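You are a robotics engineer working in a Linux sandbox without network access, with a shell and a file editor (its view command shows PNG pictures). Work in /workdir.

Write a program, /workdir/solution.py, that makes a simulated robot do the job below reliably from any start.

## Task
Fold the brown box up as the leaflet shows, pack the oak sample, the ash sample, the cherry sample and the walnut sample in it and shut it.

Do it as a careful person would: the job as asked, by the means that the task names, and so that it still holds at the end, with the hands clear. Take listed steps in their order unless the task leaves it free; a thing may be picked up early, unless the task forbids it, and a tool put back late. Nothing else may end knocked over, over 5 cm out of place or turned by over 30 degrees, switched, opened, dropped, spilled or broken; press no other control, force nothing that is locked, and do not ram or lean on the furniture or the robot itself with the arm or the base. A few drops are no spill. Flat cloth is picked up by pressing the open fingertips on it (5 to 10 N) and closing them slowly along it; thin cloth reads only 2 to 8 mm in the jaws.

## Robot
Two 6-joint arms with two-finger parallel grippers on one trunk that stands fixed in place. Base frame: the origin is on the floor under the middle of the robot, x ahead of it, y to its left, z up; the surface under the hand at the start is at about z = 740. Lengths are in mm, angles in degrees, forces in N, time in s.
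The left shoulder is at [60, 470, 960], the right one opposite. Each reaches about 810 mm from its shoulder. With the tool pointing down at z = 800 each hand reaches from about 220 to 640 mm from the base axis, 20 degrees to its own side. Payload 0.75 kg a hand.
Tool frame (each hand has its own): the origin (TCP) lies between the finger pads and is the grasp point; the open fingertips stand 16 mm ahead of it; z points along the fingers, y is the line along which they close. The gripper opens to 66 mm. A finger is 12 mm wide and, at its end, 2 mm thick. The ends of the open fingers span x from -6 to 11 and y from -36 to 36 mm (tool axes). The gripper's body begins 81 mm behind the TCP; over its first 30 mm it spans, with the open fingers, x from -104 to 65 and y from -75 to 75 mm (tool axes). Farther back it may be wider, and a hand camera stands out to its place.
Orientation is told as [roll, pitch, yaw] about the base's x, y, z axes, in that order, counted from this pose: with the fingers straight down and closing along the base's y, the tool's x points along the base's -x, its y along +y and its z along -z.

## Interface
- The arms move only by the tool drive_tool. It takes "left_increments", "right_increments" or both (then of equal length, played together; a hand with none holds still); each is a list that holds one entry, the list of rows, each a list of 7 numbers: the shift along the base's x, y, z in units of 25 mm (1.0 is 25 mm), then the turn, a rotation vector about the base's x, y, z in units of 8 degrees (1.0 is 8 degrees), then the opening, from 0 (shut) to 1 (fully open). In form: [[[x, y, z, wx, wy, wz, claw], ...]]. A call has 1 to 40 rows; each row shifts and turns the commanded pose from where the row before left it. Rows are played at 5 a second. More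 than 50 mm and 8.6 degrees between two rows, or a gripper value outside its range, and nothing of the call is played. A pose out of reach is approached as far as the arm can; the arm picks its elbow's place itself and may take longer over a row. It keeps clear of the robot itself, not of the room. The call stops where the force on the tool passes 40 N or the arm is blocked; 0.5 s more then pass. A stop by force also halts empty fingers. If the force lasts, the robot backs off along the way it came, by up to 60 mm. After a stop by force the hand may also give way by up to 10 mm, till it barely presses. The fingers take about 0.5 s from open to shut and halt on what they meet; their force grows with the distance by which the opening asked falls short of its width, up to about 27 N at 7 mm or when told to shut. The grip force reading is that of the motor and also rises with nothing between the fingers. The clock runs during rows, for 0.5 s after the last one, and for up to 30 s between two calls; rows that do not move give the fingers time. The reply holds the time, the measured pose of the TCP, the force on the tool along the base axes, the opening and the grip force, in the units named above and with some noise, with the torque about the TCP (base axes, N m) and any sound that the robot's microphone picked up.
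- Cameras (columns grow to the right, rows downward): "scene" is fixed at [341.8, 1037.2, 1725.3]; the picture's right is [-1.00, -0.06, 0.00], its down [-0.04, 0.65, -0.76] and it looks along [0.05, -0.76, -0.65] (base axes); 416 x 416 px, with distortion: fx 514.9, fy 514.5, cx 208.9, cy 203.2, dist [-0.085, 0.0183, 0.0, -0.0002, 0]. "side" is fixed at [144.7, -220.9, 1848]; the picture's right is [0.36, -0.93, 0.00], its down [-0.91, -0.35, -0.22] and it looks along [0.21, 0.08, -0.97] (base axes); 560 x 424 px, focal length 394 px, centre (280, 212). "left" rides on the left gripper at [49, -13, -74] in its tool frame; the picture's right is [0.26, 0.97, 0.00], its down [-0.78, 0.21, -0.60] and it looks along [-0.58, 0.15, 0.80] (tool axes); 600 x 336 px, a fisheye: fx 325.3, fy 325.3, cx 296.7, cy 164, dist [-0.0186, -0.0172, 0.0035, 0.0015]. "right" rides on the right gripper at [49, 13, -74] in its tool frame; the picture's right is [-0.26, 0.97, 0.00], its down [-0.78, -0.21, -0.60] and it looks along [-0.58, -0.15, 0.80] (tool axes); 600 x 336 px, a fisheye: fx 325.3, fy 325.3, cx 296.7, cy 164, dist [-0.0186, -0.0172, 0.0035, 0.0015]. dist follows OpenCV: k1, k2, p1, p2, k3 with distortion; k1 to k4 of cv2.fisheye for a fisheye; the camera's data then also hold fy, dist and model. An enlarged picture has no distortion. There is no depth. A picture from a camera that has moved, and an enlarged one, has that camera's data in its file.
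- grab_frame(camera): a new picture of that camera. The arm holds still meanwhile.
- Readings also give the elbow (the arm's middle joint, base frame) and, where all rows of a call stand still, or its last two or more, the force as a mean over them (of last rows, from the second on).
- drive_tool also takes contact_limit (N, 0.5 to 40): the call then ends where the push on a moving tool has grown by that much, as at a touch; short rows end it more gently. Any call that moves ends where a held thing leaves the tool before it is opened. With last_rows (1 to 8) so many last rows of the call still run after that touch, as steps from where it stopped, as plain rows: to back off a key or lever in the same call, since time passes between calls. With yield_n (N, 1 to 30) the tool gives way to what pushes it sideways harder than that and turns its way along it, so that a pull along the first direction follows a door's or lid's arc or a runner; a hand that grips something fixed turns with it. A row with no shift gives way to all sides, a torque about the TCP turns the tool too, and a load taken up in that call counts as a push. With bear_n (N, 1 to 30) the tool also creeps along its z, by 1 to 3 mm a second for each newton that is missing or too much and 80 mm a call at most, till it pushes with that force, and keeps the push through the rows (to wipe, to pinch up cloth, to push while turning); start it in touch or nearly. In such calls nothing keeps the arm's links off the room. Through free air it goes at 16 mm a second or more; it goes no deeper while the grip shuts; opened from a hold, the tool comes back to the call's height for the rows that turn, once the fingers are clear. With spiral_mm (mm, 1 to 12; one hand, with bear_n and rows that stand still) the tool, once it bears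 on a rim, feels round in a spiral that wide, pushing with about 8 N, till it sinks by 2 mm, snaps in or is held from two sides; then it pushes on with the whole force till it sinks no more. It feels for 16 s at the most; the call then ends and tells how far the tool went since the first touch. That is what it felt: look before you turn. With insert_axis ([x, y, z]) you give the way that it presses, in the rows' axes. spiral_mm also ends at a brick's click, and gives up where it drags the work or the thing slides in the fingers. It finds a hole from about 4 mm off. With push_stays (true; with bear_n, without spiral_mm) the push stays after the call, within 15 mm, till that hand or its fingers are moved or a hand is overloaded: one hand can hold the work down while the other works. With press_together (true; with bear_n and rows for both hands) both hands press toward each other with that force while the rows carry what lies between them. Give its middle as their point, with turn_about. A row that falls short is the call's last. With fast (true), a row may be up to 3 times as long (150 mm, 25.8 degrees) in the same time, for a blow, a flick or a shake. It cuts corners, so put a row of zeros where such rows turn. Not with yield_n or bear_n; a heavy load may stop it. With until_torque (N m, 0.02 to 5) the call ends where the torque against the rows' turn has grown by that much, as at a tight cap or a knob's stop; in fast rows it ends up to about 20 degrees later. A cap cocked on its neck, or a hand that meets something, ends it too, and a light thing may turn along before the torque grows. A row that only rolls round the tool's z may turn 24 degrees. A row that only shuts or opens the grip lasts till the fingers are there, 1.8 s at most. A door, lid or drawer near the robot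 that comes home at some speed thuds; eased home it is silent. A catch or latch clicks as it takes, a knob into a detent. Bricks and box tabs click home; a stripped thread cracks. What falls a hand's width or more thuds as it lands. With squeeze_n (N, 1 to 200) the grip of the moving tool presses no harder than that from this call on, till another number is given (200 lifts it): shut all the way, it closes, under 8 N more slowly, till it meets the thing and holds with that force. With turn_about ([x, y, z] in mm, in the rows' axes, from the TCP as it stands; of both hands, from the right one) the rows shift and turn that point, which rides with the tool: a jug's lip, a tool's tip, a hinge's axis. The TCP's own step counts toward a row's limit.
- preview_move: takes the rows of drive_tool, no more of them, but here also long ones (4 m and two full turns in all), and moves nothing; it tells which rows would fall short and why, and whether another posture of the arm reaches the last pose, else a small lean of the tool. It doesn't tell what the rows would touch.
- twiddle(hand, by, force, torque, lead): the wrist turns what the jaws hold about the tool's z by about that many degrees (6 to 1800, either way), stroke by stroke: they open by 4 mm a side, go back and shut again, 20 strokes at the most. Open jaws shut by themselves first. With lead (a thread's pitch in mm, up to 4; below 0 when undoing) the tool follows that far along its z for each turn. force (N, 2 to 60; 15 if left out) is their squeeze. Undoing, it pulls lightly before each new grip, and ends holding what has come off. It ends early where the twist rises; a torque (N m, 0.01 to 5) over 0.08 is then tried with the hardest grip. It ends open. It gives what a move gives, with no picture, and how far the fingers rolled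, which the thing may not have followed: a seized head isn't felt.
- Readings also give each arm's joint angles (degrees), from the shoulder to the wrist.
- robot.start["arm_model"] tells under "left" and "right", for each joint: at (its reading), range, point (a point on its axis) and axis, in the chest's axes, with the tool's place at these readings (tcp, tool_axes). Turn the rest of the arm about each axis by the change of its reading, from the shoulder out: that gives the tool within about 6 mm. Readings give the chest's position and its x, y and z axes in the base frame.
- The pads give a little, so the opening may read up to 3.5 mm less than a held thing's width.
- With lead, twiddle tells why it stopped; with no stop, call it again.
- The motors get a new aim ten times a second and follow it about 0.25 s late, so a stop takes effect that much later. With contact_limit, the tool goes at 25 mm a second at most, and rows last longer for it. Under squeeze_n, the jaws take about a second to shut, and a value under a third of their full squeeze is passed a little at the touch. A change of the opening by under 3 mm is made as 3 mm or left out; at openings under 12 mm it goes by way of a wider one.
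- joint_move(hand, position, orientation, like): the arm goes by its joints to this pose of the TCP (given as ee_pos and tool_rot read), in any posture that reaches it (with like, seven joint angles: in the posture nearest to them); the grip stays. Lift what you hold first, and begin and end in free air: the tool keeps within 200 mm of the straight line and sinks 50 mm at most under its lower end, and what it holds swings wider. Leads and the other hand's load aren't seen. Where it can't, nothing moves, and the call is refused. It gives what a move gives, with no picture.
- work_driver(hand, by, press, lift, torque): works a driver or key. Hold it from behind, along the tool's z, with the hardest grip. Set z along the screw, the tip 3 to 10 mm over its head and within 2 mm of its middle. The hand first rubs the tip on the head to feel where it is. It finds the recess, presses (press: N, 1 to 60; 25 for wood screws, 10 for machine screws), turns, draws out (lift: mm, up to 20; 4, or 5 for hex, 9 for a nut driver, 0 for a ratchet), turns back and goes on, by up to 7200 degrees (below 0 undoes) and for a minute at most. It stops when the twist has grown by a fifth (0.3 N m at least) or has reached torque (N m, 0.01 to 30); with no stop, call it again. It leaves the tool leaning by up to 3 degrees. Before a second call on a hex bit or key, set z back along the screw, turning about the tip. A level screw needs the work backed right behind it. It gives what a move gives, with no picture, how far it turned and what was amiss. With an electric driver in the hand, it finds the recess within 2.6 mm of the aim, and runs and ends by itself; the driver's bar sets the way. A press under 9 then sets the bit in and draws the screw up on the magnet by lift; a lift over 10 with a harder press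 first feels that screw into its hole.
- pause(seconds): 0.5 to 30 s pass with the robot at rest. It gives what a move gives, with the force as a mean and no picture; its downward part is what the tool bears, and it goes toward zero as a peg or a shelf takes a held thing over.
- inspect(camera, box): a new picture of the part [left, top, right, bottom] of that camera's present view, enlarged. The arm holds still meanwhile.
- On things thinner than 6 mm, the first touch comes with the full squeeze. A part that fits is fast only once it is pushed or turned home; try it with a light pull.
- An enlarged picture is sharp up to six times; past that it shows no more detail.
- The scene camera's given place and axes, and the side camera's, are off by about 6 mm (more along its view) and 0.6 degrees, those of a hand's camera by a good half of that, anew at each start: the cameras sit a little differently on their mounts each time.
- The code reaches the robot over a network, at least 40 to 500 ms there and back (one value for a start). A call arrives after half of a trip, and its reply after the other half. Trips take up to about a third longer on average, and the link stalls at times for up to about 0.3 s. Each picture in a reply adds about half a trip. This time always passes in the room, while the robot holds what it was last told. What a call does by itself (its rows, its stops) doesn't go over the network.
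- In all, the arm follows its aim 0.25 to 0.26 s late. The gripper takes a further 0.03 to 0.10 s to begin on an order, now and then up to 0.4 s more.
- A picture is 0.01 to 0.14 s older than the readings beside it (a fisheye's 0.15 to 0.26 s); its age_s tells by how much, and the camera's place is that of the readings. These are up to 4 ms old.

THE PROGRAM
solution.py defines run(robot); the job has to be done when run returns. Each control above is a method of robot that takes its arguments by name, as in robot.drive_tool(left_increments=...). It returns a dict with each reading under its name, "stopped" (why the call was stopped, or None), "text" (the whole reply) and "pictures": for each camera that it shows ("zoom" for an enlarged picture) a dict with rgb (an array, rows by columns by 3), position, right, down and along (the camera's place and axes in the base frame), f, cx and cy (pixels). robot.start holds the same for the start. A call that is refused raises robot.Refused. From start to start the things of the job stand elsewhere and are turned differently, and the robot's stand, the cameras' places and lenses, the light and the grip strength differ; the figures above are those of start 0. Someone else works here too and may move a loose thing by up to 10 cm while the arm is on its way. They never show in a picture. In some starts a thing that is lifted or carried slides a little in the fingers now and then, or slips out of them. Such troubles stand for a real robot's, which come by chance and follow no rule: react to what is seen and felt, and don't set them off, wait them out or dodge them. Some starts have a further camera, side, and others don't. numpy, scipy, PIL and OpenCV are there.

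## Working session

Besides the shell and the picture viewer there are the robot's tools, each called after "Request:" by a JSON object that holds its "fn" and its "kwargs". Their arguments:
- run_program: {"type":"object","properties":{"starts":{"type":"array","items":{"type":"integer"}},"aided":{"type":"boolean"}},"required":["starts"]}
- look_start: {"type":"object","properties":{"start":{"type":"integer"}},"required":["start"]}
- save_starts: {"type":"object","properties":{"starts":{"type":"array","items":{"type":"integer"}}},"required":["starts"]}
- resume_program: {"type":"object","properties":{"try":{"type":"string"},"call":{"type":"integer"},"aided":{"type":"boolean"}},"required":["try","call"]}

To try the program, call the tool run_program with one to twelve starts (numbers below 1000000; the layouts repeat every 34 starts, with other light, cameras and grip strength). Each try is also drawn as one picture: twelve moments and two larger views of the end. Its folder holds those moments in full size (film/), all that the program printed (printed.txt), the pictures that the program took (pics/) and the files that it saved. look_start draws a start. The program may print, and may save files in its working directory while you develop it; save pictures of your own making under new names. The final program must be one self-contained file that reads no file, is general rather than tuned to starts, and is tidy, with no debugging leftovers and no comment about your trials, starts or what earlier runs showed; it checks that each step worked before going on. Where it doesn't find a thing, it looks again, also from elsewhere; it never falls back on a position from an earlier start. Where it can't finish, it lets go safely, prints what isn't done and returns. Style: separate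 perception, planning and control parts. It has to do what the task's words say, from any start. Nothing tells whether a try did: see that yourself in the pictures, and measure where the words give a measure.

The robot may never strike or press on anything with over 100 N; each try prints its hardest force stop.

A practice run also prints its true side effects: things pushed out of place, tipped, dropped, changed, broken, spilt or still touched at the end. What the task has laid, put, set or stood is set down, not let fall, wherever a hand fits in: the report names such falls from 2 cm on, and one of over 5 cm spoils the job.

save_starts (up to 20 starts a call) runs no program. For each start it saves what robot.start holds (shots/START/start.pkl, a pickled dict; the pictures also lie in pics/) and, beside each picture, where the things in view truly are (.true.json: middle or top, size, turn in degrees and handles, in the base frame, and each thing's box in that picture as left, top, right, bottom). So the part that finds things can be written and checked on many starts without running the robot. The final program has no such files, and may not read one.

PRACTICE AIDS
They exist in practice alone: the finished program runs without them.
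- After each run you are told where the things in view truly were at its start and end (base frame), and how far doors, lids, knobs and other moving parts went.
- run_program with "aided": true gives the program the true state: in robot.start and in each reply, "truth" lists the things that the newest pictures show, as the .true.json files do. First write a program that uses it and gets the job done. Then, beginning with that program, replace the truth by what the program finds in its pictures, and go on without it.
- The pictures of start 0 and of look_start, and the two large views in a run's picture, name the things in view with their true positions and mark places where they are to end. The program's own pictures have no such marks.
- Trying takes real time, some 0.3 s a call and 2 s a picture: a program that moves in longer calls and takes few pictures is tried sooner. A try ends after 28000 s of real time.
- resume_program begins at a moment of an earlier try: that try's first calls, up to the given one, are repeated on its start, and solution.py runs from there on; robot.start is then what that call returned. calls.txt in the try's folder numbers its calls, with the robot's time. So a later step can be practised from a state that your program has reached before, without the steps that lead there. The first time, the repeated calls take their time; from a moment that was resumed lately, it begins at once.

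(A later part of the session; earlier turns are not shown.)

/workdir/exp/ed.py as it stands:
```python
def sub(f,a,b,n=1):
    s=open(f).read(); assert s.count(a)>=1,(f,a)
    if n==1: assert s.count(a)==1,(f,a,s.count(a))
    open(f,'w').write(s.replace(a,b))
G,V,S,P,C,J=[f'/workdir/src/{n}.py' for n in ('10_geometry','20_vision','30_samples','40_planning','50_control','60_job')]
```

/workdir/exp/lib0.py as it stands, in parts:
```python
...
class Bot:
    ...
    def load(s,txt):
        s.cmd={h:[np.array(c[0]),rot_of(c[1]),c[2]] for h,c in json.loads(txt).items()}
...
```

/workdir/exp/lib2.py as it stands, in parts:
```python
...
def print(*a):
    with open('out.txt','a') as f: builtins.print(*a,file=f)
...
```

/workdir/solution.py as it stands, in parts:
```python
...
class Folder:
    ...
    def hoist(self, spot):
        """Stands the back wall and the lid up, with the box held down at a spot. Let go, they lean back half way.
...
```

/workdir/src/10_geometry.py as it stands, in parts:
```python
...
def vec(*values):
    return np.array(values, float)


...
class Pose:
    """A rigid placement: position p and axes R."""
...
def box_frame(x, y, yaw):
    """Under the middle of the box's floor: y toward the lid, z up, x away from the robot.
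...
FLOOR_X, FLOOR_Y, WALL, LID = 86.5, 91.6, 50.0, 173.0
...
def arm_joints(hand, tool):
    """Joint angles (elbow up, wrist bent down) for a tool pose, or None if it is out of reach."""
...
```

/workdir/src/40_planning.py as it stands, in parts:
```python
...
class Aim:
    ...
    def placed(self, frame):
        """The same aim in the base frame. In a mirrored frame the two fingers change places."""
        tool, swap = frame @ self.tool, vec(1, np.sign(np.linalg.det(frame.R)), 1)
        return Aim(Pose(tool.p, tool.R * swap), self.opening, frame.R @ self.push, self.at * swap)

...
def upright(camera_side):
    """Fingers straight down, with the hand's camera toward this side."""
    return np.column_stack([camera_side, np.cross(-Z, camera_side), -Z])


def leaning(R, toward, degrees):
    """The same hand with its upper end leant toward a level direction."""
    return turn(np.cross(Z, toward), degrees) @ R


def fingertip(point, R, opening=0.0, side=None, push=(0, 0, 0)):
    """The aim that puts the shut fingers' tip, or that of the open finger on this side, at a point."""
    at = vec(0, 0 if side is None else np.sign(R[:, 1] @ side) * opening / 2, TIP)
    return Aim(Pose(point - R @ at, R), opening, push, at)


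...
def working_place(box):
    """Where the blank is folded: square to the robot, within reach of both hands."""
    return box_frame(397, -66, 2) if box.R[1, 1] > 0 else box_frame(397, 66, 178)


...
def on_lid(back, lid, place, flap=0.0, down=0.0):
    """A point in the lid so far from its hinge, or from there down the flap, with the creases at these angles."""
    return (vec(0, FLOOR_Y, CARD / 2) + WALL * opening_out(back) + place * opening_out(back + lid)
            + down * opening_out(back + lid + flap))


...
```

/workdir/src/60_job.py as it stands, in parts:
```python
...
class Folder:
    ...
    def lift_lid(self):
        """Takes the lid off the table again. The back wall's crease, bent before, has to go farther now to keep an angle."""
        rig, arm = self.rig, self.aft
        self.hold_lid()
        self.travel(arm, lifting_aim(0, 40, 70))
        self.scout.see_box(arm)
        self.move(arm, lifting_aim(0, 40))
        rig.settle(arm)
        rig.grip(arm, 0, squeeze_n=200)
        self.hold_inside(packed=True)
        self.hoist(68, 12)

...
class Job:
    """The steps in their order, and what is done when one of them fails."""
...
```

```bash
cd /workdir; cat src/40_planning.py; cat exp/dry2.py
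```

```text
# ======================================================================================
# Planning
# ======================================================================================

class Aim:
    """A tool pose with the opening, and a push (base axes, N) that a point of the tool is to exert."""

    def __init__(self, tool, opening, push=(0, 0, 0), at=(0, 0, TIP)):
        self.tool, self.opening = tool, float(opening)
        self.push, self.at = np.array(push, float), np.array(at, float)

    def copy(self, opening=None, push=None, shift=(0, 0, 0)):
        return Aim(self.tool.shifted(shift), self.opening if opening is None else opening,
                   self.push if push is None else push, self.at)

    def placed(self, frame):
        """The same aim in the base frame. In a mirrored frame the two fingers change places."""
        tool, swap = frame @ self.tool, vec(1, np.sign(np.linalg.det(frame.R)), 1)
        return Aim(Pose(tool.p, tool.R * swap), self.opening, frame.R @ self.push, self.at * swap)

    def toward(self, other, t):
        tool = nudged(self.tool, t * np.r_[other.tool.p - self.tool.p, turn_between(self.tool.R, other.tool.R)])
        return Aim(tool, *(a + t * (b - a) for a, b in
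                           ((self.opening, other.opening), (self.push, other.push), (self.at, other.at))))


def distance(a, b):
    """How far two tool poses are apart, with a degree counted as a millimetre and a half."""
    return math.hypot(np.linalg.norm(a.p - b.p), 1.5 * np.linalg.norm(turn_between(a.R, b.R)))


def straight(start, aims, speed=1.0):
    """One aim for each row, along straight pieces, with a gentle start and end."""
    aims = [start, *aims]
    lengths = [max(np.linalg.norm(b.tool.p - a.tool.p) / 12, np.linalg.norm(turn_between(a.tool.R, b.tool.R)) / 4,
                   abs(b.opening - a.opening) / 25, np.linalg.norm(b.push - a.push) / 7, 1e-3) / speed
               for a, b in zip(aims, aims[1:])]
    marks = np.r_[0, np.cumsum(lengths)]
    places = np.interp(eased(marks[-1]) * marks[-1], marks, np.arange(len(aims)))
    return [aims[i].toward(aims[i + 1], s - i) for s in places for i in [min(int(s), len(aims) - 2)]]


def eased(rows):
    """Shares of a way at the end of each row, for a way that takes so many rows at full speed."""
    steps = np.ones(math.ceil(rows) + (rows > 2))
    if rows > 2:
        steps[[0, -1]] = 0.5
    return np.cumsum(steps) / steps.sum()


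# Outermost points of the gripper with its cameras, in the tool's frame.
HULL = np.array([(x, s * y, z) for s in (1, -1) for x, y, z in
                 [(6, 36, 17), (-6, 36, 17), (20, 76, -72), (-20, 76, -72), (20, 76, -100), (-20, 76, -100),
                  (65, 28, -66), (65, 28, -88), (-60, 25, -115), (-113, 25, -115), (-113, 25, -158)]], float)


def clearance(box, angles, start, end, least):
    """How high the fingertips have to go between two points, to pass over the box."""
    poses = panel_poses(angles)
    points = box @ np.vstack([poses[name] @ RIMS[name][0][1] for name in PANELS])
    way = (end - start)[:2]
    shares = np.clip((points - start)[:, :2] @ way / (way @ way + 1), 0, 1)
    near = np.linalg.norm((points - start)[:, :2] - shares[:, None] * way, axis=1) < 110
    return max(least, points[near, 2].max(initial=0) - TABLE_Z + 30)


def posture(hand, tool):
    """The joint angles for a pose that the arm has to take."""
    q = arm_joints(hand, tool)
    if q is None:
        raise Trouble(f"the {hand} hand cannot reach {np.round(tool.p)}")
    return q


def within_reach(hand, tool, reach=592.0):
    """The pose drawn toward the shoulder, on its level, as far as the arm needs."""
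    wrist = tool.p - HAND * tool.R[:, 2] - SHOULDER[hand]
    excess = np.linalg.norm(wrist[:2]) - math.sqrt(max(reach ** 2 - wrist[2] ** 2, 0.0))
    return tool.shifted(-max(excess, 0.0) * unit(wrist * vec(1, 1, 0)))


def detour(hand, start, end, height):
    """A way through free air: up, across by the joints and down."""
    def raised(aim):
        tool = aim.tool.shifted(Z * max(0.0, TABLE_Z + height - (aim.tool @ HULL)[:, 2].min()))
        return Aim(within_reach(hand, tool), aim.opening, at=aim.at)

    first, last = raised(start), raised(end)
    q0, q1 = posture(hand, first.tool), posture(hand, last.tool)
    across = [raised(Aim(arm_chain(hand, q0 + t * (q1 - q0))[0], first.opening + t * (last.opening - first.opening)))
              for t in np.linspace(0, 1, 13)[1:]]
    return straight(start, [first, *across, end], speed=1.8)


def upright(camera_side):
    """Fingers straight down, with the hand's camera toward this side."""
    return np.column_stack([camera_side, np.cross(-Z, camera_side), -Z])


def leaning(R, toward, degrees):
    """The same hand with its upper end leant toward a level direction."""
    return turn(np.cross(Z, toward), degrees) @ R


def fingertip(point, R, opening=0.0, side=None, push=(0, 0, 0)):
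    """The aim that puts the shut fingers' tip, or that of the open finger on this side, at a point."""
    at = vec(0, 0 if side is None else np.sign(R[:, 1] @ side) * opening / 2, TIP)
    return Aim(Pose(point - R @ at, R), opening, push, at)


def facing(hand, point, lean=0.0, tilt=0.0, spin=0.0):
    """The arm's easiest orientation at a point, leant toward its shoulder, tilted aside and spun about the fingers."""
    back = unit((SHOULDER[hand] - point) * vec(1, 1, 0))
    return turn(back, SENSE[hand] * tilt) @ leaning(turn(Z, SENSE[hand] * spin) @ upright(back), back, lean)


def comfortable(hand, tool):
    """Whether the arm takes this pose, and one above it, with room to spare.

    That is, in its joints, toward its own stand, and toward the far side of the table, where the leaflet leans.
    """
    x, y, z = (tool @ HULL).T
    near = np.hypot(x - SHOULDER[hand][0], y - SHOULDER[hand][1]).min() < 90 or (x[z < 900] < 190).any()
    far = (x > np.where(np.abs(y) < 340, max(585, tool.p[0] + 25) + 0.3 * (z - TABLE_Z), np.inf))[2:].any()
    postures = [arm_joints(hand, tool.shifted(up * Z)) for up in (0, 100)]
    low, high = (JOINT_RANGE + (8, -8)).T
    return not near and not far and all(q is not None and q[2] > 33 and q[4] > 14 and ((low < q) & (q < high)).all()
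                                        for q in postures)


def viewing(point, R, distance):
    """The aim from which the hand's camera sees a point between the open fingers, from this distance."""
    return Aim(Pose(point - R @ (vec(49, 0, -74) + distance * vec(-0.5, 0, 0.865)), R), OPENING)


def standing_by(hand):
    point = vec(400, -420 * SENSE[hand], TABLE_Z + 130)
    return fingertip(point, facing(hand, point), OPENING)


def between(start, end, t):
    return box_frame(*(start.p + t * (end.p - start.p))[:2], start.yaw + t * wrap(end.yaw - start.yaw))


def working_place(box):
    """Where the blank is folded: square to the robot, within reach of both hands."""
    return box_frame(397, -66, 2) if box.R[1, 1] > 0 else box_frame(397, 66, 178)


def sliding_aims(hand, points, opening, press):
    """Aims that slide a thing along these points by pressing on it, or None if the arm cannot."""
    push = press * (0.35 * unit(points[-1] - points[0] + 1e-6 * X) - Z)

    def aim(point, lean):
        return fingertip(point, facing(hand, (points[0] + points[-1]) / 2, lean), opening, push=push)

    first, last = ([lean for lean in (0, 10, -10, 20, -20, 30, -30, 40, 45) if comfortable(hand, aim(point, lean).tool)]
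                   for point in (points[0], points[-1]))
    leans = min(((a, b) for a in first for b in last if abs(a - b) <= 20), key=np.ptp, default=None)
    return leans and [aim(point, lean) for point, lean in zip(points, np.linspace(*leans, len(points)))]


def dragging_aims(hand, frames, ys):
    """Aims that drag the blank through these frames, by the first spot at these ys that stays over the table."""
    for spot in (vec(x, y, CARD) for y in ys for x in (0, 60, -60, 100, -100)):
        points = [frame @ spot for frame in frames]
        aims = points[0][0] > 275 and sliding_aims(hand, points, 0, 8)
        if aims:
            return aims
    raise Trouble(f"the {hand} hand cannot reach the blank")


def work_zone(start, end):
    """What the blank sweeps on its way from one pose to another, and what the fingers need in front of it."""
    outlines = [np.insert(np.array(panel[3], float), 2, 0, axis=1) for panel in PANELS.values()]
    return ([between(start, end, t) @ outline for t in np.linspace(0, 1, 16) for outline in outlines]
            + [end @ [(-30, -230, 0), (30, -230, 0), (0, 0, 0)]])


# How far the hand leans along a sample, and the opening that leaves room for its neighbours.
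GRIP_LEAN, NARROW = 10.0, 56.0


def gripping_aim(hand, sample, opening=OPENING):
    """The jaws across a sample, the hand leaning along it; None if the arm cannot take it where it lies."""
    along = sample.R[:, 0] * np.sign(sample.R[:, 0] @ (SHOULDER[hand] - sample.p))
    for side in (along, -along):
        aim = fingertip(sample.p + 8 * Z, leaning(upright(side), side, GRIP_LEAN), opening)
        if comfortable(hand, aim.tool):
            return aim
    return None


def sample_view(hand, sample):
    """The aim from which to measure a sample: with the hand turned as for the grip, else as steep as the arm can."""
    middle, grip = sample.p + SAMPLE[2] / 2 * Z, gripping_aim(hand, sample)
    for R in ([grip.tool.R] if grip else []) + [facing(hand, middle, lean) for lean in (0, -15, -30, 10, 20, 30)]:
        for distance in (230, 290):
            aim = viewing(middle, R, distance)
            if comfortable(hand, aim.tool):
                return aim
    raise Trouble(f"the {hand} hand cannot look at {np.round(middle)}")


def parking_place(chart, hand, sample, taken):
    """The nearest place, away from the cells that are taken, where a sample is easy to get at."""
    ground = chart.GROUND
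    reach = np.linalg.norm((ground - SHOULDER[hand])[..., :2], axis=2)
    room = np.minimum.reduce([chart.room(taken) - 75, reach - 360, 520 - reach, ground[..., 0] - 320, 520 - ground[..., 0]])
    cost = np.linalg.norm(ground - sample.p, axis=2) + 30 * np.maximum(-room, 0)
    for point in ground.reshape(-1, 3)[np.argsort(cost, axis=None)[:600:3]]:
        place = Pose(point, facing(hand, point) @ TOOL_DOWN)
        if gripping_aim(hand, place):
            return place
    raise Trouble("there is no room on the table")


def slide_into_reach(chart, hand, sample, blocked):
    """Aims that slide a sample by the shortest free straight way to where it can be taken."""
    top = sample.p + SAMPLE[2] * Z
    outline = sample @ SAMPLE_CORNERS
    blocked = blocked & ~chart.covered([outline])
    for length in range(50, 300, 25):
        for way in (turn(Z, a) @ unit((SHOULDER[hand] - top) * vec(1, 1, 0)) for a in sorted(range(-180, 180, 15), key=abs)):
            if (all(gripping_aim(hand, sample.shifted(way * (length - short))) for short in (0, 30))
                    and not blocked[chart.covered([np.vstack([outline, outline + way * (length + 10)])])].any()):
                aims = sliding_aims(hand, [top + way * length * t for t in (0, *eased(length / 10))], 28, 8)
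                if aims:
                    return aims
    raise Trouble("a sample lies out of reach")


def pressing(spot, toward, lean, press):
    """Both fingertips on the card at a spot, the hand leaning out of the other's way."""
    R = leaning(upright(Y), toward, lean)
    at = vec(5.5 * toward[1], 0, TIP)
    return Aim(Pose(spot + CARD * Z - R @ at, R), 50.0, -press * Z, at)


def crease_moment(angle, length):
    """What it takes, in N mm, to fold a crease of this length to an angle."""
    return 0.8 * length * min(1.0, (angle + 5) / 20)


class Fold:
    """The aims, in the box's frame, that raise a flat panel and fold it over."""

    def __init__(self, name, crease, outward, width, length, R, inset=10.0, stiff_from=180.0, lean=0.0):
        self.name, self.crease, self.outward, self.R = name, crease, outward, R
        self.width, self.length, self.inset, self.stiff_from, self.lean = width, length, inset, stiff_from, lean
        self.span = width + inset - 1

    def nip(self, roll, opening, lift=0.0, out=0.0, press=0.0, inward=0.0):
        """One finger presses inside the crease; the other takes the free edge and rises as the hand rolls."""
        R = leaning(self.R, -self.outward, roll)
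        return fingertip(self.crease + (out - self.inset) * self.outward + (CARD + lift) * Z, R, opening,
                         -self.outward, -press * Z - inward * self.outward)

    def direction(self, angle):
        return self.outward * math.cos(math.radians(angle)) + Z * math.sin(math.radians(angle))

    def outer_tip(self, point, angle, push):
        """While the panel is low, the hand may lean outward, so that its inner finger does not drag on the card."""
        R = leaning(self.R, self.outward, np.interp(angle, (20, 55), (self.lean, 0)))
        return fingertip(point, R, OPENING, self.outward, push)

    def foot(self, out, press=0.0, inward=0.0):
        """The outer fingertip on the table, so far beyond the free edge."""
        return self.outer_tip(self.crease + (self.width + out) * self.outward + (press == 0) * 4 * Z, 0,
                              -press * Z - inward * self.outward)

    def behind(self, angle, depth=10.0, gap=0.0, effort=1.0):
        """The outer finger lies behind the panel at this angle, its tip so deep below the free edge."""
        normal = self.direction(angle + 90)
        edge = self.crease + CARD / 2 * (Z - normal) + (self.width - 1.5 + gap) * self.direction(angle)
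        moment = crease_moment(angle, self.length) * (1 + max(0.0, angle - self.stiff_from) / 4)
        push = effort * (normal * moment / (self.width - depth) - self.direction(angle) * np.interp(angle, (55, 85), (4, 0)))
        return self.outer_tip(edge - depth * self.direction(max(angle, 83.5)), angle, push)


def side_fold(side, y):
    """Far over, a side gets stiff, as its ears come to bear on the flat walls."""
    return Fold("side" + TAG[side], vec(side * FLOOR_X, y, 0), side * X, 50.5, 176, upright(Y), 13, stiff_from=134)


def wing_fold(side):
    return Fold("wing" + TAG[side], vec(side * 82, 254, 0), side * X, 42.2, 161, upright(-Y), 15, lean=6)


def flap_fold():
    return Fold("flap", vec(0, 314.6, 0), Y, 41.6, 155, upright(-X))


def ear_aim(side, end, angle, effort=1.0):
    """A fingertip low down behind the ear of this side (-1, 1) and end of the box, with the ear at this angle."""
    along, ahead = (turn(Z, side * end * a) @ (end * Y) for a in (angle, angle + 90))
    point = vec(side * 90, end * 88.2, 12 + 13 * max(0.0, -side * along[0])) + 47 * along - CARD / 2 * ahead
    lean = (22 if side > 0 else np.interp(angle, (0, 90), (0, 16))) * end * Y + 12 * side * X * (end * along[1])
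    R = leaning(turn(Z, side * end * max(angle, 0) / 2) @ upright(end * Y), lean, np.linalg.norm(lean))
    return fingertip(point, R, 45.0, -ahead, effort * ahead * crease_moment(max(angle, 0), 70) / 47)


def rising(angle):
    """The direction of a panel in front of the box that has been raised to this angle."""
    return vec(0, -math.cos(math.radians(angle)), math.sin(math.radians(angle)))


def on_roll(raised, top, inner, place):
    """A point on the outside of the inner wall, so far from its crease, with the three front creases at these angles."""
    return (vec(0, -FLOOR_Y, CARD / 2) + WALL * rising(raised) + 6.9 * rising(raised + top)
            + place * rising(raised + top + inner) - CARD / 2 * rising(raised + top + inner + 90))


def on_wall(raised, height):
    """A point on the outside of the front wall."""
    return vec(0, -FLOOR_Y, CARD / 2) + height * rising(raised) - CARD / 2 * rising(raised + 90)


def at_front(lean):
    """The jaws closing along the box, the hand leaning away from its front."""
    return leaning(upright(-X), -Y, lean)


def scooping_aim(raised, top, inner, push=0.0, gap=0.0):
    """The outer finger under the inner wall's edge."""
    direction = raised + top + inner
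    tip = on_roll(raised, top, inner, 48 + gap) - 9 * rising(max(direction, 48.5))
    return fingertip(tip, at_front(35), OPENING, -Y, push * rising(direction + 90))


def leading_aim(raised, top, inner, opening, push=(0, 0), gap=0.0):
    """The back of the finger on the box's side leads the inner wall's edge up and over."""
    direction = raised + top + inner
    tip = on_roll(raised, top, inner, 48 + gap) - 16 * rising(max(direction, np.interp(direction, (50, 100), (104, 116))))
    return fingertip(tip - 2 * Y, at_front(np.interp(direction, (50, 100), (12, 0))), opening, Y, (0, *push))


def curling_aim(raised, top, inner, force, gap=0.0):
    """That finger's tip pushes the inner wall toward the front wall's foot, so that the top's outer crease gives."""
    tip = on_roll(raised, top, inner, 33) - gap * rising(raised + top + inner + 90)
    return fingertip(tip, at_front(0), 50, Y, force * unit(on_wall(raised, 0) - tip))


def raising_aim(raised, push=2.5, gap=0.0):
    """The outer finger under the front wall, the other beyond the inner wall."""
    tip = on_wall(raised, WALL + 1) - 10 * rising(max(raised, 54.5)) - gap * Y
    return fingertip(tip, at_front(42), OPENING, -Y, push * rising(raised + 90))


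def folding_aim(top, inner, press, gap=0.0, place=39.0):
    """One fingertip on the upright front wall, the other on the inner wall, so far from its crease."""
    tip = on_roll(90, top, inner, place) - gap * rising(180 + top + inner)
    other = on_wall(90, min(38.0, tip[2] - 3.5))
    span = tip - other
    return fingertip(other, at_front(math.degrees(math.atan2(span[2], span[1]))), np.linalg.norm(span), -Y, -press * Z)


def pinching_aim(height, opening, lean, press=0.0):
    """The jaws on the foot of the front wall and of the inner wall."""
    return fingertip(vec(0, max(opening, 10) / 2 - 93.1, height), at_front(lean), opening, push=-press * Z)


def opening_out(angle):
    """The direction of a panel behind the box that has been raised to this angle."""
    return vec(0, math.cos(math.radians(angle)), math.sin(math.radians(angle)))


def on_lid(back, lid, place, flap=0.0, down=0.0):
    """A point in the lid so far from its hinge, or from there down the flap, with the creases at these angles."""
    return (vec(0, FLOOR_Y, CARD / 2) + WALL * opening_out(back) + place * opening_out(back + lid)
            + down * opening_out(back + lid + flap))


def lifting_aim(back, opening=0.0, gap=0.0):
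    """The jaws on the raised flap, with the back wall at this angle. They pull, so that the lid's crease stays straight."""
    lid = min(back / 2, 9.0)
    along = 64 + 0.6 * (back + lid)
    tip = on_lid(back, lid, LID, along - back - lid, 17 + gap)
    return fingertip(tip, leaning(upright(-X), Y, 90 - along), opening, push=min(back / 10, 1.5) * opening_out(back + lid))


# From this angle on, the lid's crease counts as bent.
BENT = 15.0


def swinging_aim(angle, flip=1, bent=0.0):
    """Both fingertips behind the lid, with the back wall's and the lid's creases together at this angle.

    A lid whose crease is bent already gets pushed at its hinge until the back wall stands, lest its wings hit the ears.
    """
    back = min(angle - max(min(0.1 * angle, 10), bent), 90)
    place = np.interp(angle, (1.5, 6.5, 62, 95, 150), (162, 150, 150, 105, 70))
    push = np.interp(angle, (10, 30, 95, 150), (0, 0.8, 1.2, 1.7))
    if bent > BENT:
        outward = np.clip((angle - min(92 + bent, 139)) / 10, 0, 1)
        place, push = 4 + 66 * outward, np.interp(back, (45, 90), (0, 2.5)) - 0.8 * outward
    behind = opening_out(angle - 90)
    tip = on_lid(back, angle - back, place) + CARD / 2 * behind
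    R, at = leaning(upright(flip * Y), Y, np.interp(angle, (100, 150), (45, 51))), vec(-5.5 * flip, 0, TIP)
    return Aim(Pose(tip - R @ at, R), OPENING, -behind * push, at)


def tucking_aim(ajar, flap, down=28.0, gap=0.0):
    """One fingertip on the lid, which is ajar by this angle, the other so far down the flap, folded to its angle."""
    opening, lid = 52.0, 90 - ajar
    outside = opening_out(lid + flap)
    tip = on_lid(90, lid, LID, flap, down) + CARD / 2 * outside
    drop = (on_lid(90, lid, LID) - tip) @ opening_out(lid) + CARD / 2
    R = leaning(upright(-X), -Y, math.degrees(math.asin(drop / opening)) - ajar)
    push = -opening_out(lid) - outside * np.interp(flap, (55, 92), (0, 125)) / max(down, 24)
    return fingertip(tip + gap * Z, R, opening, -Y, push * (gap == 0))


def backstop_aim(y, height, press=0.0):
    """Both fingertips behind the back wall."""
    R, at = leaning(upright(-Y), Y, 15), vec(5.5, 0, TIP)
    return Aim(Pose(vec(0, y, height) - R @ at, R), OPENING, -press * Z, at)
"""kinematic dry run of the whole job: dry2.py layouts steps"""
import sys,signal
exec(open('/workdir/exp/dev.py').read())
from scipy.spatial import cKDTree
signal.alarm(550)
src=open('/workdir/exp/dry.py').read(); exec(src[src.index('def _box'):src.index('M={}')])
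M={}
def _m(k,v): M[k]=min(M.get(k,1e9),float(v))
LIM=dict(pitch=18,range=5,elbow=16,body=8,hull=15,leaf=-10,gap=35); LIM['-step']=-14
def _tag():
    f=sys._getframe(2); names=[]
    while f:
        n=f.f_code.co_name
        if n not in ('move','travel','play','<listcomp>','shift','look_at') and 'self' in f.f_locals: names.append(n)
        f=f.f_back
    return '<'.join(names[:2])
def _play(self,ways,rest=1,**o):
    if not ways: return
    count=max(len(a) for a in ways.values())+rest; tag=_tag(); self.clicks=2
    for i in range(count):
        for arm,aims in ways.items():
            before=arm.order.copy(); arm.rows([aims[min(i,len(aims)-1)]]); arm.joints=arm.goal; arm.force=vec(0,0,11.*("slide" in tag and arm.pushing))
            arm.width=44.5 if (tag=='grip<take' or arm.width==44.5) and arm.opening==0 else max(arm.opening,55*(o.get('squeeze_n')==10 or 'nip' in tag))
            h=arm.hand[0]
            for q in (arm.goal,arm.order):
                _m(h+'pitch',q[4]); _m(h+'range',np.minimum(q-JOINT_RANGE[:,0],JOINT_RANGE[:,1]-q).min()); _m(h+'elbow',q[2]-11.3)
                P=arm_chain(arm.hand,q)[0]@BODY; low=P[P[:,2]<890]
                if len(low): _m(h+'body',low[:,0].min()-177)
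                if q is arm.goal:
                    _m(h+'hull',P[:,2].min()-TABLE_Z); P=P[np.abs(P[:,1])<300]
                    if len(P): _m(h+'leaf',590-(P[:,0]-0.45*(P[:,2]-740)).max())
            _m(h+'-step',-np.abs(arm.order-before).max())
        if (i%3==0 or i==count-1) and np.linalg.norm(np.subtract(*[a.tool.p for a in self.arms.values()]))<400:
            A,B=(np.vstack(cloud(a.hand,a.goal,a.width)) for a in self.arms.values())
            _m('gap',cKDTree(A).query(B,distance_upper_bound=150)[0].min())
    CLOCK[0]+=count*.2+.9
    bad={k:round(v) for k,v in M.items() if v<LIM[k if k=='gap' else k[1:]]}
    if bad: print('   ',tag,bad)
    M.clear()
Rig.play=_play; Rig.settle=lambda *a,**k:None; Arm.anchor=lambda *s:None
class Fake:
    Refused=KeyError
    def pause(s,**k): return s.start
def rng(a): return [i for p in a.split(',') for i in range(int(p.split('-')[0]),int(p.split('-')[-1])+1)]
_absorb=Survey.absorb
def _see_sample(self,name):
    guess=self.samples[name]; arm=self.arm_at(guess.p)
    self.rig.travel({arm:sample_view(arm.hand,guess)}); return arm
Scout.see_sample=_see_sample
samples_in_box=lambda *a:[None]*4
Survey.missing=lambda s,v:0; Survey.crease_angle=Survey.ear_angle=lambda s,*a:100
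Survey.fitting=lambda s,v,sh:[sh[0]] if sh is FRONT_SHAPES else [dict(back=28,lid=0)] if s.angles.get("lid",0)<1 else [sh[-1]]
for s in rng(sys.argv[1]):
    r=Fake(); r.start=pickle.load(open(f'/workdir/shots/{s}/start.pkl','rb')); CLOCK=[0]
    job=Job(r); rig=job.rig; J={h:a.joints for h,a in rig.arms.items()}; V={n:View(p,n,J.get(n)) for n,p in r.start['pictures'].items()}
    Rig.look=lambda self,c: V[c]
    n=[0]
    def _a(self,v,*a):
        n[0]+=1; return _absorb(self,v) if n[0]<=4 else True
    Survey.absorb=_a
    steps=job.steps(); scout=job.scout; print('layout',s)
    try:
        for i in rng(sys.argv[2]):
            before=dict(scout.samples); steps[i][1]()
            if len(sys.argv)>3 and i in rng(sys.argv[3]): print('  recover after',i); rig.let_go(); rig.survey.state[36:]+=(-60,50,10); job.recover(12); scout.overview()
            if i==0: scout.fixed&=(np.abs(Chart.GROUND[...,1])>640)|(Chart.GROUND[...,0]<230)|((Chart.GROUND[...,0]>600)&(np.abs(Chart.GROUND[...,1])<260))
            if i==1: print('   moved',[(n,before[n].p[:2].round(),p.p[:2].round()) for n,p in scout.samples.items() if p is not before[n]])
    except Trouble as e: print('   TROUBLE',i,e)
    print('   time',round(CLOCK[0]))
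```

```bash
cd /workdir; cat > /tmp/t.py <<'E'
exec(open('/workdir/exp/dev.py').read())
import pickle
class Fake:
    Refused=KeyError
r=Fake(); r.start=pickle.load(open('/workdir/shots/0/start.pkl','rb'))
job=Job(r)
def la(back,cap):
    lid=min(back/2,9.0); along=min(64+0.6*(back+lid),cap)
    tip=on_lid(back,lid,LID,along-back-lid,17)
    return fingertip(tip,leaning(upright(-X),Y,90-along),0),along-back-lid
for box,hand in ((box_frame(397,-66,2),'left'),(box_frame(397,66,178),'right')):
  if hand=='right':
    box=working_place(Pose(vec(0,0,0),np.diag([1,-1,1.])))
  for top in (60,62,64,66,68,70):
    out=[]
    for cap in (112,104,100,96):
        a,fl=la(top,cap); t=a.placed(box).tool; q=arm_joints(hand,t)
        out.append((cap,round(fl),None if q is None else (round(q[2]),round(q[4]))))
    print(hand,top,out)
E
timeout 100 python3 /tmp/t.py; sed -n '/^class Folder/,/def curl_front/p' src/60_job.py
```

```text
left 60 [(112, 36, (48, 105)), (104, 35, (50, 104)), (100, 31, (55, 98)), (96, 27, (60, 93))]
left 62 [(112, 36, (41, 110)), (104, 33, (46, 106)), (100, 29, (52, 100)), (96, 25, (58, 95))]
left 64 [(112, 35, (33, 114)), (104, 31, (41, 108)), (100, 27, (48, 102)), (96, 23, (54, 96))]
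left 66 [(112, 34, (20, 122)), (104, 29, (36, 111)), (100, 25, (44, 104)), (96, 21, (51, 98))]
left 68 [(112, 33, None), (104, 27, (30, 114)), (100, 23, (40, 106)), (96, 19, (47, 100))]
left 70 [(112, 32, None), (104, 25, (19, 119)), (100, 21, (34, 109)), (96, 17, (43, 102))]
right 60 [(112, 36, (48, 105)), (104, 35, (50, 104)), (100, 31, (55, 98)), (96, 27, (60, 93))]
right 62 [(112, 36, (41, 110)), (104, 33, (46, 106)), (100, 29, (52, 100)), (96, 25, (58, 95))]
right 64 [(112, 35, (33, 114)), (104, 31, (41, 108)), (100, 27, (48, 102)), (96, 23, (54, 96))]
right 66 [(112, 34, (20, 122)), (104, 29, (36, 111)), (100, 25, (44, 104)), (96, 21, (51, 98))]
right 68 [(112, 33, None), (104, 27, (30, 114)), (100, 23, (40, 106)), (96, 19, (47, 100))]
right 70 [(112, 32, None), (104, 25, (19, 119)), (100, 21, (34, 109)), (96, 17, (43, 102))]
class Folder:
    """Folds the box. The fore hand works at its front, the aft hand at its lid; one holds while the other folds."""

    def __init__(self, rig, scout):
        self.rig, self.scout, self.survey = rig, scout, rig.survey
        self.angles, self.laid_out = self.survey.angles, False

    @property
    def fore(self):
        return self.scout.fore

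    @property
    def aft(self):
        return self.scout.aft

    def move(self, arm, *aims, **options):
        """Like the rig's, with the aims in the box's frame."""
        self.rig.move(arm, *[aim.placed(self.survey.box) for aim in aims], **options)

    def travel(self, arm, aim):
        self.rig.travel({arm: aim.placed(self.survey.box)})

    def withdraw(self, arm, *by):
        free = arm.aim.copy(push=(0, 0, 0))
        self.rig.move(arm, free, free.copy(shift=self.survey.box.R @ by), speed=1.5, rest=0)

    def hold(self, arm, aim, most=33, above=75):
        """Presses the box down on the table, unless the hand does so already, with at most this reading of force."""
        if not arm.pushing or distance(arm.aim.tool, aim.placed(self.survey.box).tool) > 20:
            other = self.fore if arm is self.aft else self.aft
            if other.pushing:
                self.rig.travel({other: standing_by(other.hand)})
            self.travel(arm, aim.copy(push=(0, 0, 0), shift=above * Z))
            self.scout.check_box(arm)
            self.move(arm, aim.copy(push=(0, 0, 0), shift=22 * Z), speed=1.5)
            arm.anchor()
            self.move(arm, aim.copy(push=(0, 0, 0), shift=3 * Z))
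            self.rig.settle(arm)
            if arm.astray > 11:
                raise Trouble("something is in the holding hand's way")
            self.move(arm, aim.copy(push=aim.push / 2))
            more = np.clip((36 - np.linalg.norm(arm.force)) / np.linalg.norm(aim.push), 0, 0.5)
            self.move(arm, aim.copy(push=(0.5 + more) * aim.push))
        self.rig.ease(arm, most)

    def hold_floor(self, most=33):
        self.hold(self.aft, pressing(vec(0, 72, 0), Y, 42, 20), most)

    def hold_roll(self):
        self.hold(self.fore, pressing(vec(0, -88, WALL), -Y, 45, 15))

    def hold_lid(self):
        """Presses the lid flat on the table. Once the back wall is creased, the samples' weight keeps the box down."""
        self.hold(self.fore, pressing(vec(0, 160, 0), -Y, 38, 21).copy(opening=OPENING), above=110)
        self.angles.update(back=0, lid=0)

    def confirm(self, name, seen, least):
        """A crease has to keep at least this angle once it is let go."""
        if seen < least:
            self.angles[name] = seen
            raise Trouble(f"the {name} stays at only {seen} degrees")

    def drag(self, frames):
        """Drags the box through these frames with a fingertip of each hand."""
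        self.rig.slide({self.fore: dragging_aims(self.fore.hand, frames, (-30,) if self.angles else (-80, -50)),
                        self.aft: dragging_aims(self.aft.hand, frames, (270, 230, 200))})

    def tow(self, frames):
        """Takes the box through these frames by its locked front."""
        rig, arm, grip = self.rig, self.fore, pinching_aim(30, 0, 0)
        self.travel(arm, grip.copy(opening=40, shift=45 * Z))
        self.move(arm, grip.copy(opening=40), grip, squeeze_n=200)
        rig.play({arm: [grip.placed(frame) for frame in frames]}, rest=2)
        rig.grip(arm, 40)
        rig.lift(arm, 45)

    def in_place(self, slack):
        """Whether the box is at the working place, with so many millimetres more of slack."""
        box = self.survey.box
        place = working_place(box)
        return np.linalg.norm(box.p - place.p) < 8 + slack and abs(wrap(box.yaw - place.yaw)) < 2.5 + slack / 4

    def lay_out(self, slack=0):
        """Brings the box to the working place, aiming beyond that as far as it has been seen to lag."""
        last, gain = None, 1.0
        for tries in range(slack, slack + 8):
            self.scout.find_box()
            if self.in_place(tries):
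                self.laid_out = True
                return
            box = self.survey.box
            place = working_place(box)
            way = vec(*(place.p - box.p)[:2], 3 * wrap(place.yaw - box.yaw))
            if last is not None:
                gain = np.clip(gain / max(1 - way @ last / (last @ last), 0.3), 1, 1 + 50 / np.linalg.norm(way))
            last = way
            frames = [between(box, place, gain * t) for t in (0, *eased(2.1 + gain * distance(box, place) / 13))]
            (self.tow if self.angles.get("front", 0) > 80 else self.drag)(frames)
            self.survey.unsettle(10, 3, place)
        raise Trouble("the box does not come to its place")

    def nip(self, arm, fold, top, firm=None):
        """Gets a flat panel off the table: pinches it between its crease and its edge and rolls the hand.

        Beyond the firm angle the pinch is light, which makes the nearer of two close creases give.
        If the edge slips from the finger, it is tried again, unless the panel is seen to be up all the same.
        """
        rig, level = self.rig, -3.5

        def roll(start, end, inward, **options):
            self.move(arm, *[fold.nip(angle, max(arm.width + 2, fold.width), press=press, inward=inward).copy(opening=shut)
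                             for angle in np.linspace(start, end, 7)], rest=2, **options)

        self.travel(arm, fold.nip(level, fold.span, lift=40, out=7))
        for slips, squeeze in enumerate((13, 16, 12, 18)):
            view = self.scout.see_box(arm)
            if slips and self.survey.crease_angle(view, fold.name, pick=min) >= 12:
                return
            self.move(arm, fold.nip(level, fold.span, lift=4, out=7))
            rig.settle(arm)
            self.move(arm, fold.nip(level, fold.span, out=7, press=6),
                      fold.nip(level, fold.span, out=-1, press=6, inward=6), speed=0.6)
            press, shut = np.clip(41 - np.linalg.norm(arm.force), 14, 22), fold.width - 10
            self.move(arm, fold.nip(level, fold.span, press=press, inward=8), rest=0)
            rig.grip(arm, shut, rest=0, squeeze_n=squeeze)
            roll(level, firm or top, 8, speed=0.3)
            if firm:
                roll(firm, top, 4.5, speed=0.9, squeeze_n=7)
            if arm.width > fold.width - 4:
                self.move(arm, fold.nip(top, OPENING, press=6), fold.nip(top / 2, OPENING, press=6),
                          fold.nip(0, OPENING, press=3), fold.nip(0, OPENING, lift=2), rest=0)
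                return
            rig.lift(arm, 20)
            self.move(arm, fold.nip(level, fold.span, lift=40, out=7))
        raise Trouble(f"the {fold.name} does not come off the table")

    def get_behind(self, arm, fold, nip, top, stays):
        """Gets a fingertip under a panel, after a nip if it lies flat, and raises it to an angle."""
        if self.angles.get(fold.name, 0) < 25:
            self.nip(arm, fold, nip)
        else:
            self.travel(arm, fold.foot(6).copy(shift=70 * Z))
        self.angles[fold.name] = stays
        self.move(arm, fold.foot(6), fold.foot(6, 5), fold.foot(-2, 5, 6), speed=0.6)
        self.move(arm, *[fold.behind(angle) for angle in np.linspace(12, top, 16)])

    def sweep(self, arm, fold, top, dwell):
        """Folds a raised panel well over, so that it keeps part of the angle."""
        arm.anchor()
        last = fold.behind(top).placed(self.survey.box)
        for shorts in ((18, 15, 12, 9, 6), (4,), (2,), (0,)):
            self.move(arm, *[fold.behind(top - short) for short in shorts], speed=0.5)
            if (arm.tool.p - last.tool.p) @ unit(last.push) > 2.5:
                break
        self.rig.play({arm: [arm.aim]}, rest=5 * dwell)
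        back = 0.6 * top - 12
        self.move(arm, *[fold.behind(angle, effort=max(0, angle - back - 15) / (top - back))
                         for angle in np.linspace(top, back, 8)], speed=1.3)
        self.rig.lift(arm, 55)

    def fold_up(self, arm, fold, nip, top, dwell, stays):
        """Folds a panel so that it stays at about an angle; twice, if it springs back too far."""
        for _ in range(2):
            self.get_behind(arm, fold, nip, top - 18, stays)
            self.sweep(arm, fold, top, dwell)
            self.withdraw(arm, *(15 * Z - 65 * fold.outward))
            self.angles[fold.name] = seen = self.survey.crease_angle(self.scout.see_box(arm, True), fold.name)
            if seen >= stays - 5:
                return
        self.confirm(fold.name, seen, stays - 12)

    def fold_ear(self, arm, name, side, end, top):
        self.travel(arm, ear_aim(side, end, -55).copy(shift=55 * Z))
        self.scout.see_box(arm)
        self.move(arm, *[ear_aim(side, end, angle) for angle in np.linspace(-55, top, 14)], speed=0.8, rest=20)
        self.move(arm, *[ear_aim(side, end, angle, 0) for angle in np.linspace(top, 50, 6)],
                  ear_aim(side, end, 50, 0).copy(shift=50 * Z), speed=1.2)
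        self.angles[name] = 0.59 * top
        self.confirm(name, self.survey.ear_angle(self.rig.look(arm.hand), name), 62)

    def raise_side(self, side):
        self.hold_floor()
        self.fold_up(self.fore, side_fold(side, -55), 27, 146, 5, 86)
        self.angles.update({end + TAG[side]: -12 for end in ("front ear", "back ear")})

    def fold_front_ear(self, side):
        self.hold_floor()
        self.fold_ear(self.fore, "front ear" + TAG[side], side, -1, 143 if side > 0 else 136)

    def right_sides(self):
        """Folding the ears has made the sides lean out again."""
        arm = self.fore
        self.hold_floor()
        for fold in (side_fold(-1, -20), side_fold(1, -20)):
            self.travel(arm, fold.behind(66, effort=0).copy(shift=30 * Z))
            self.move(arm, fold.behind(66, effort=0), fold.behind(80, effort=0), fold.behind(93, effort=0.5), speed=0.7, rest=3)
            self.move(arm, fold.behind(70, effort=0), fold.behind(70, effort=0).copy(shift=35 * Z))
            self.confirm(fold.name, self.survey.crease_angle(self.rig.look(arm.hand), fold.name), 72)

    def curl_front(self):
```

```bash
cd /workdir; python3 - <<'E'
exec(open('exp/ed.py').read())
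sub(P,"    along = 64 + 0.6 * (back + lid)\n","    along = min(64 + 0.6 * (back + lid), 103)\n")
sub(J,"self.hoist(68, 12)","self.hoist(66, 12)")
E
sed -i 's/\[dict(back=28,lid=0)\] if s.angles.get("lid",0)<1/[dict(back=28 if s.angles.get("back",0)>20 else 8,lid=0)] if s.angles.get("lid",0)<1/' exp/dry2.py
cat src/*.py > solution.py; python3 exp/unused.py; awk 'length>130' solution.py | wc -l
(timeout 200 python3 exp/dry2.py 0 0-23 | uniq | grep -v "sweep<\|nip" | tail -22) & (timeout 200 python3 exp/dry2.py 17 0-23 | uniq | grep -v "sweep<\|nip" | tail -8) ; wait
```

```text
unused run
undefined set()
2038 lines; over 130: []
0
   moved [('ash', array([ 464., -336.]), array([ 496., -352.])), ('cherry', array([252., 208.]), array([420., 504.]))]
    right_sides {'gap': 27}
    get_behind<fold_up {'gap': 28}
    lift<sweep {'gap': 29}
    get_behind<fold_up {'gap': 28}
    lift<sweep {'gap': 28}
    withdraw<fold_up {'gap': 30}
   time 942
layout 0
   moved [('oak', array([440., 340.]), array([456., 372.])), ('ash', array([ 272., -340.]), array([ 273., -390.]))]
    right_sides {'gap': 21}
    get_behind<fold_up {'gap': 22}
    lift<sweep {'gap': 25}
    get_behind<fold_up {'gap': 23}
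    lift<sweep {'gap': 27}
    withdraw<fold_up {'gap': 25}
    lift_lid<shut {'gap': 34}
   time 930
```

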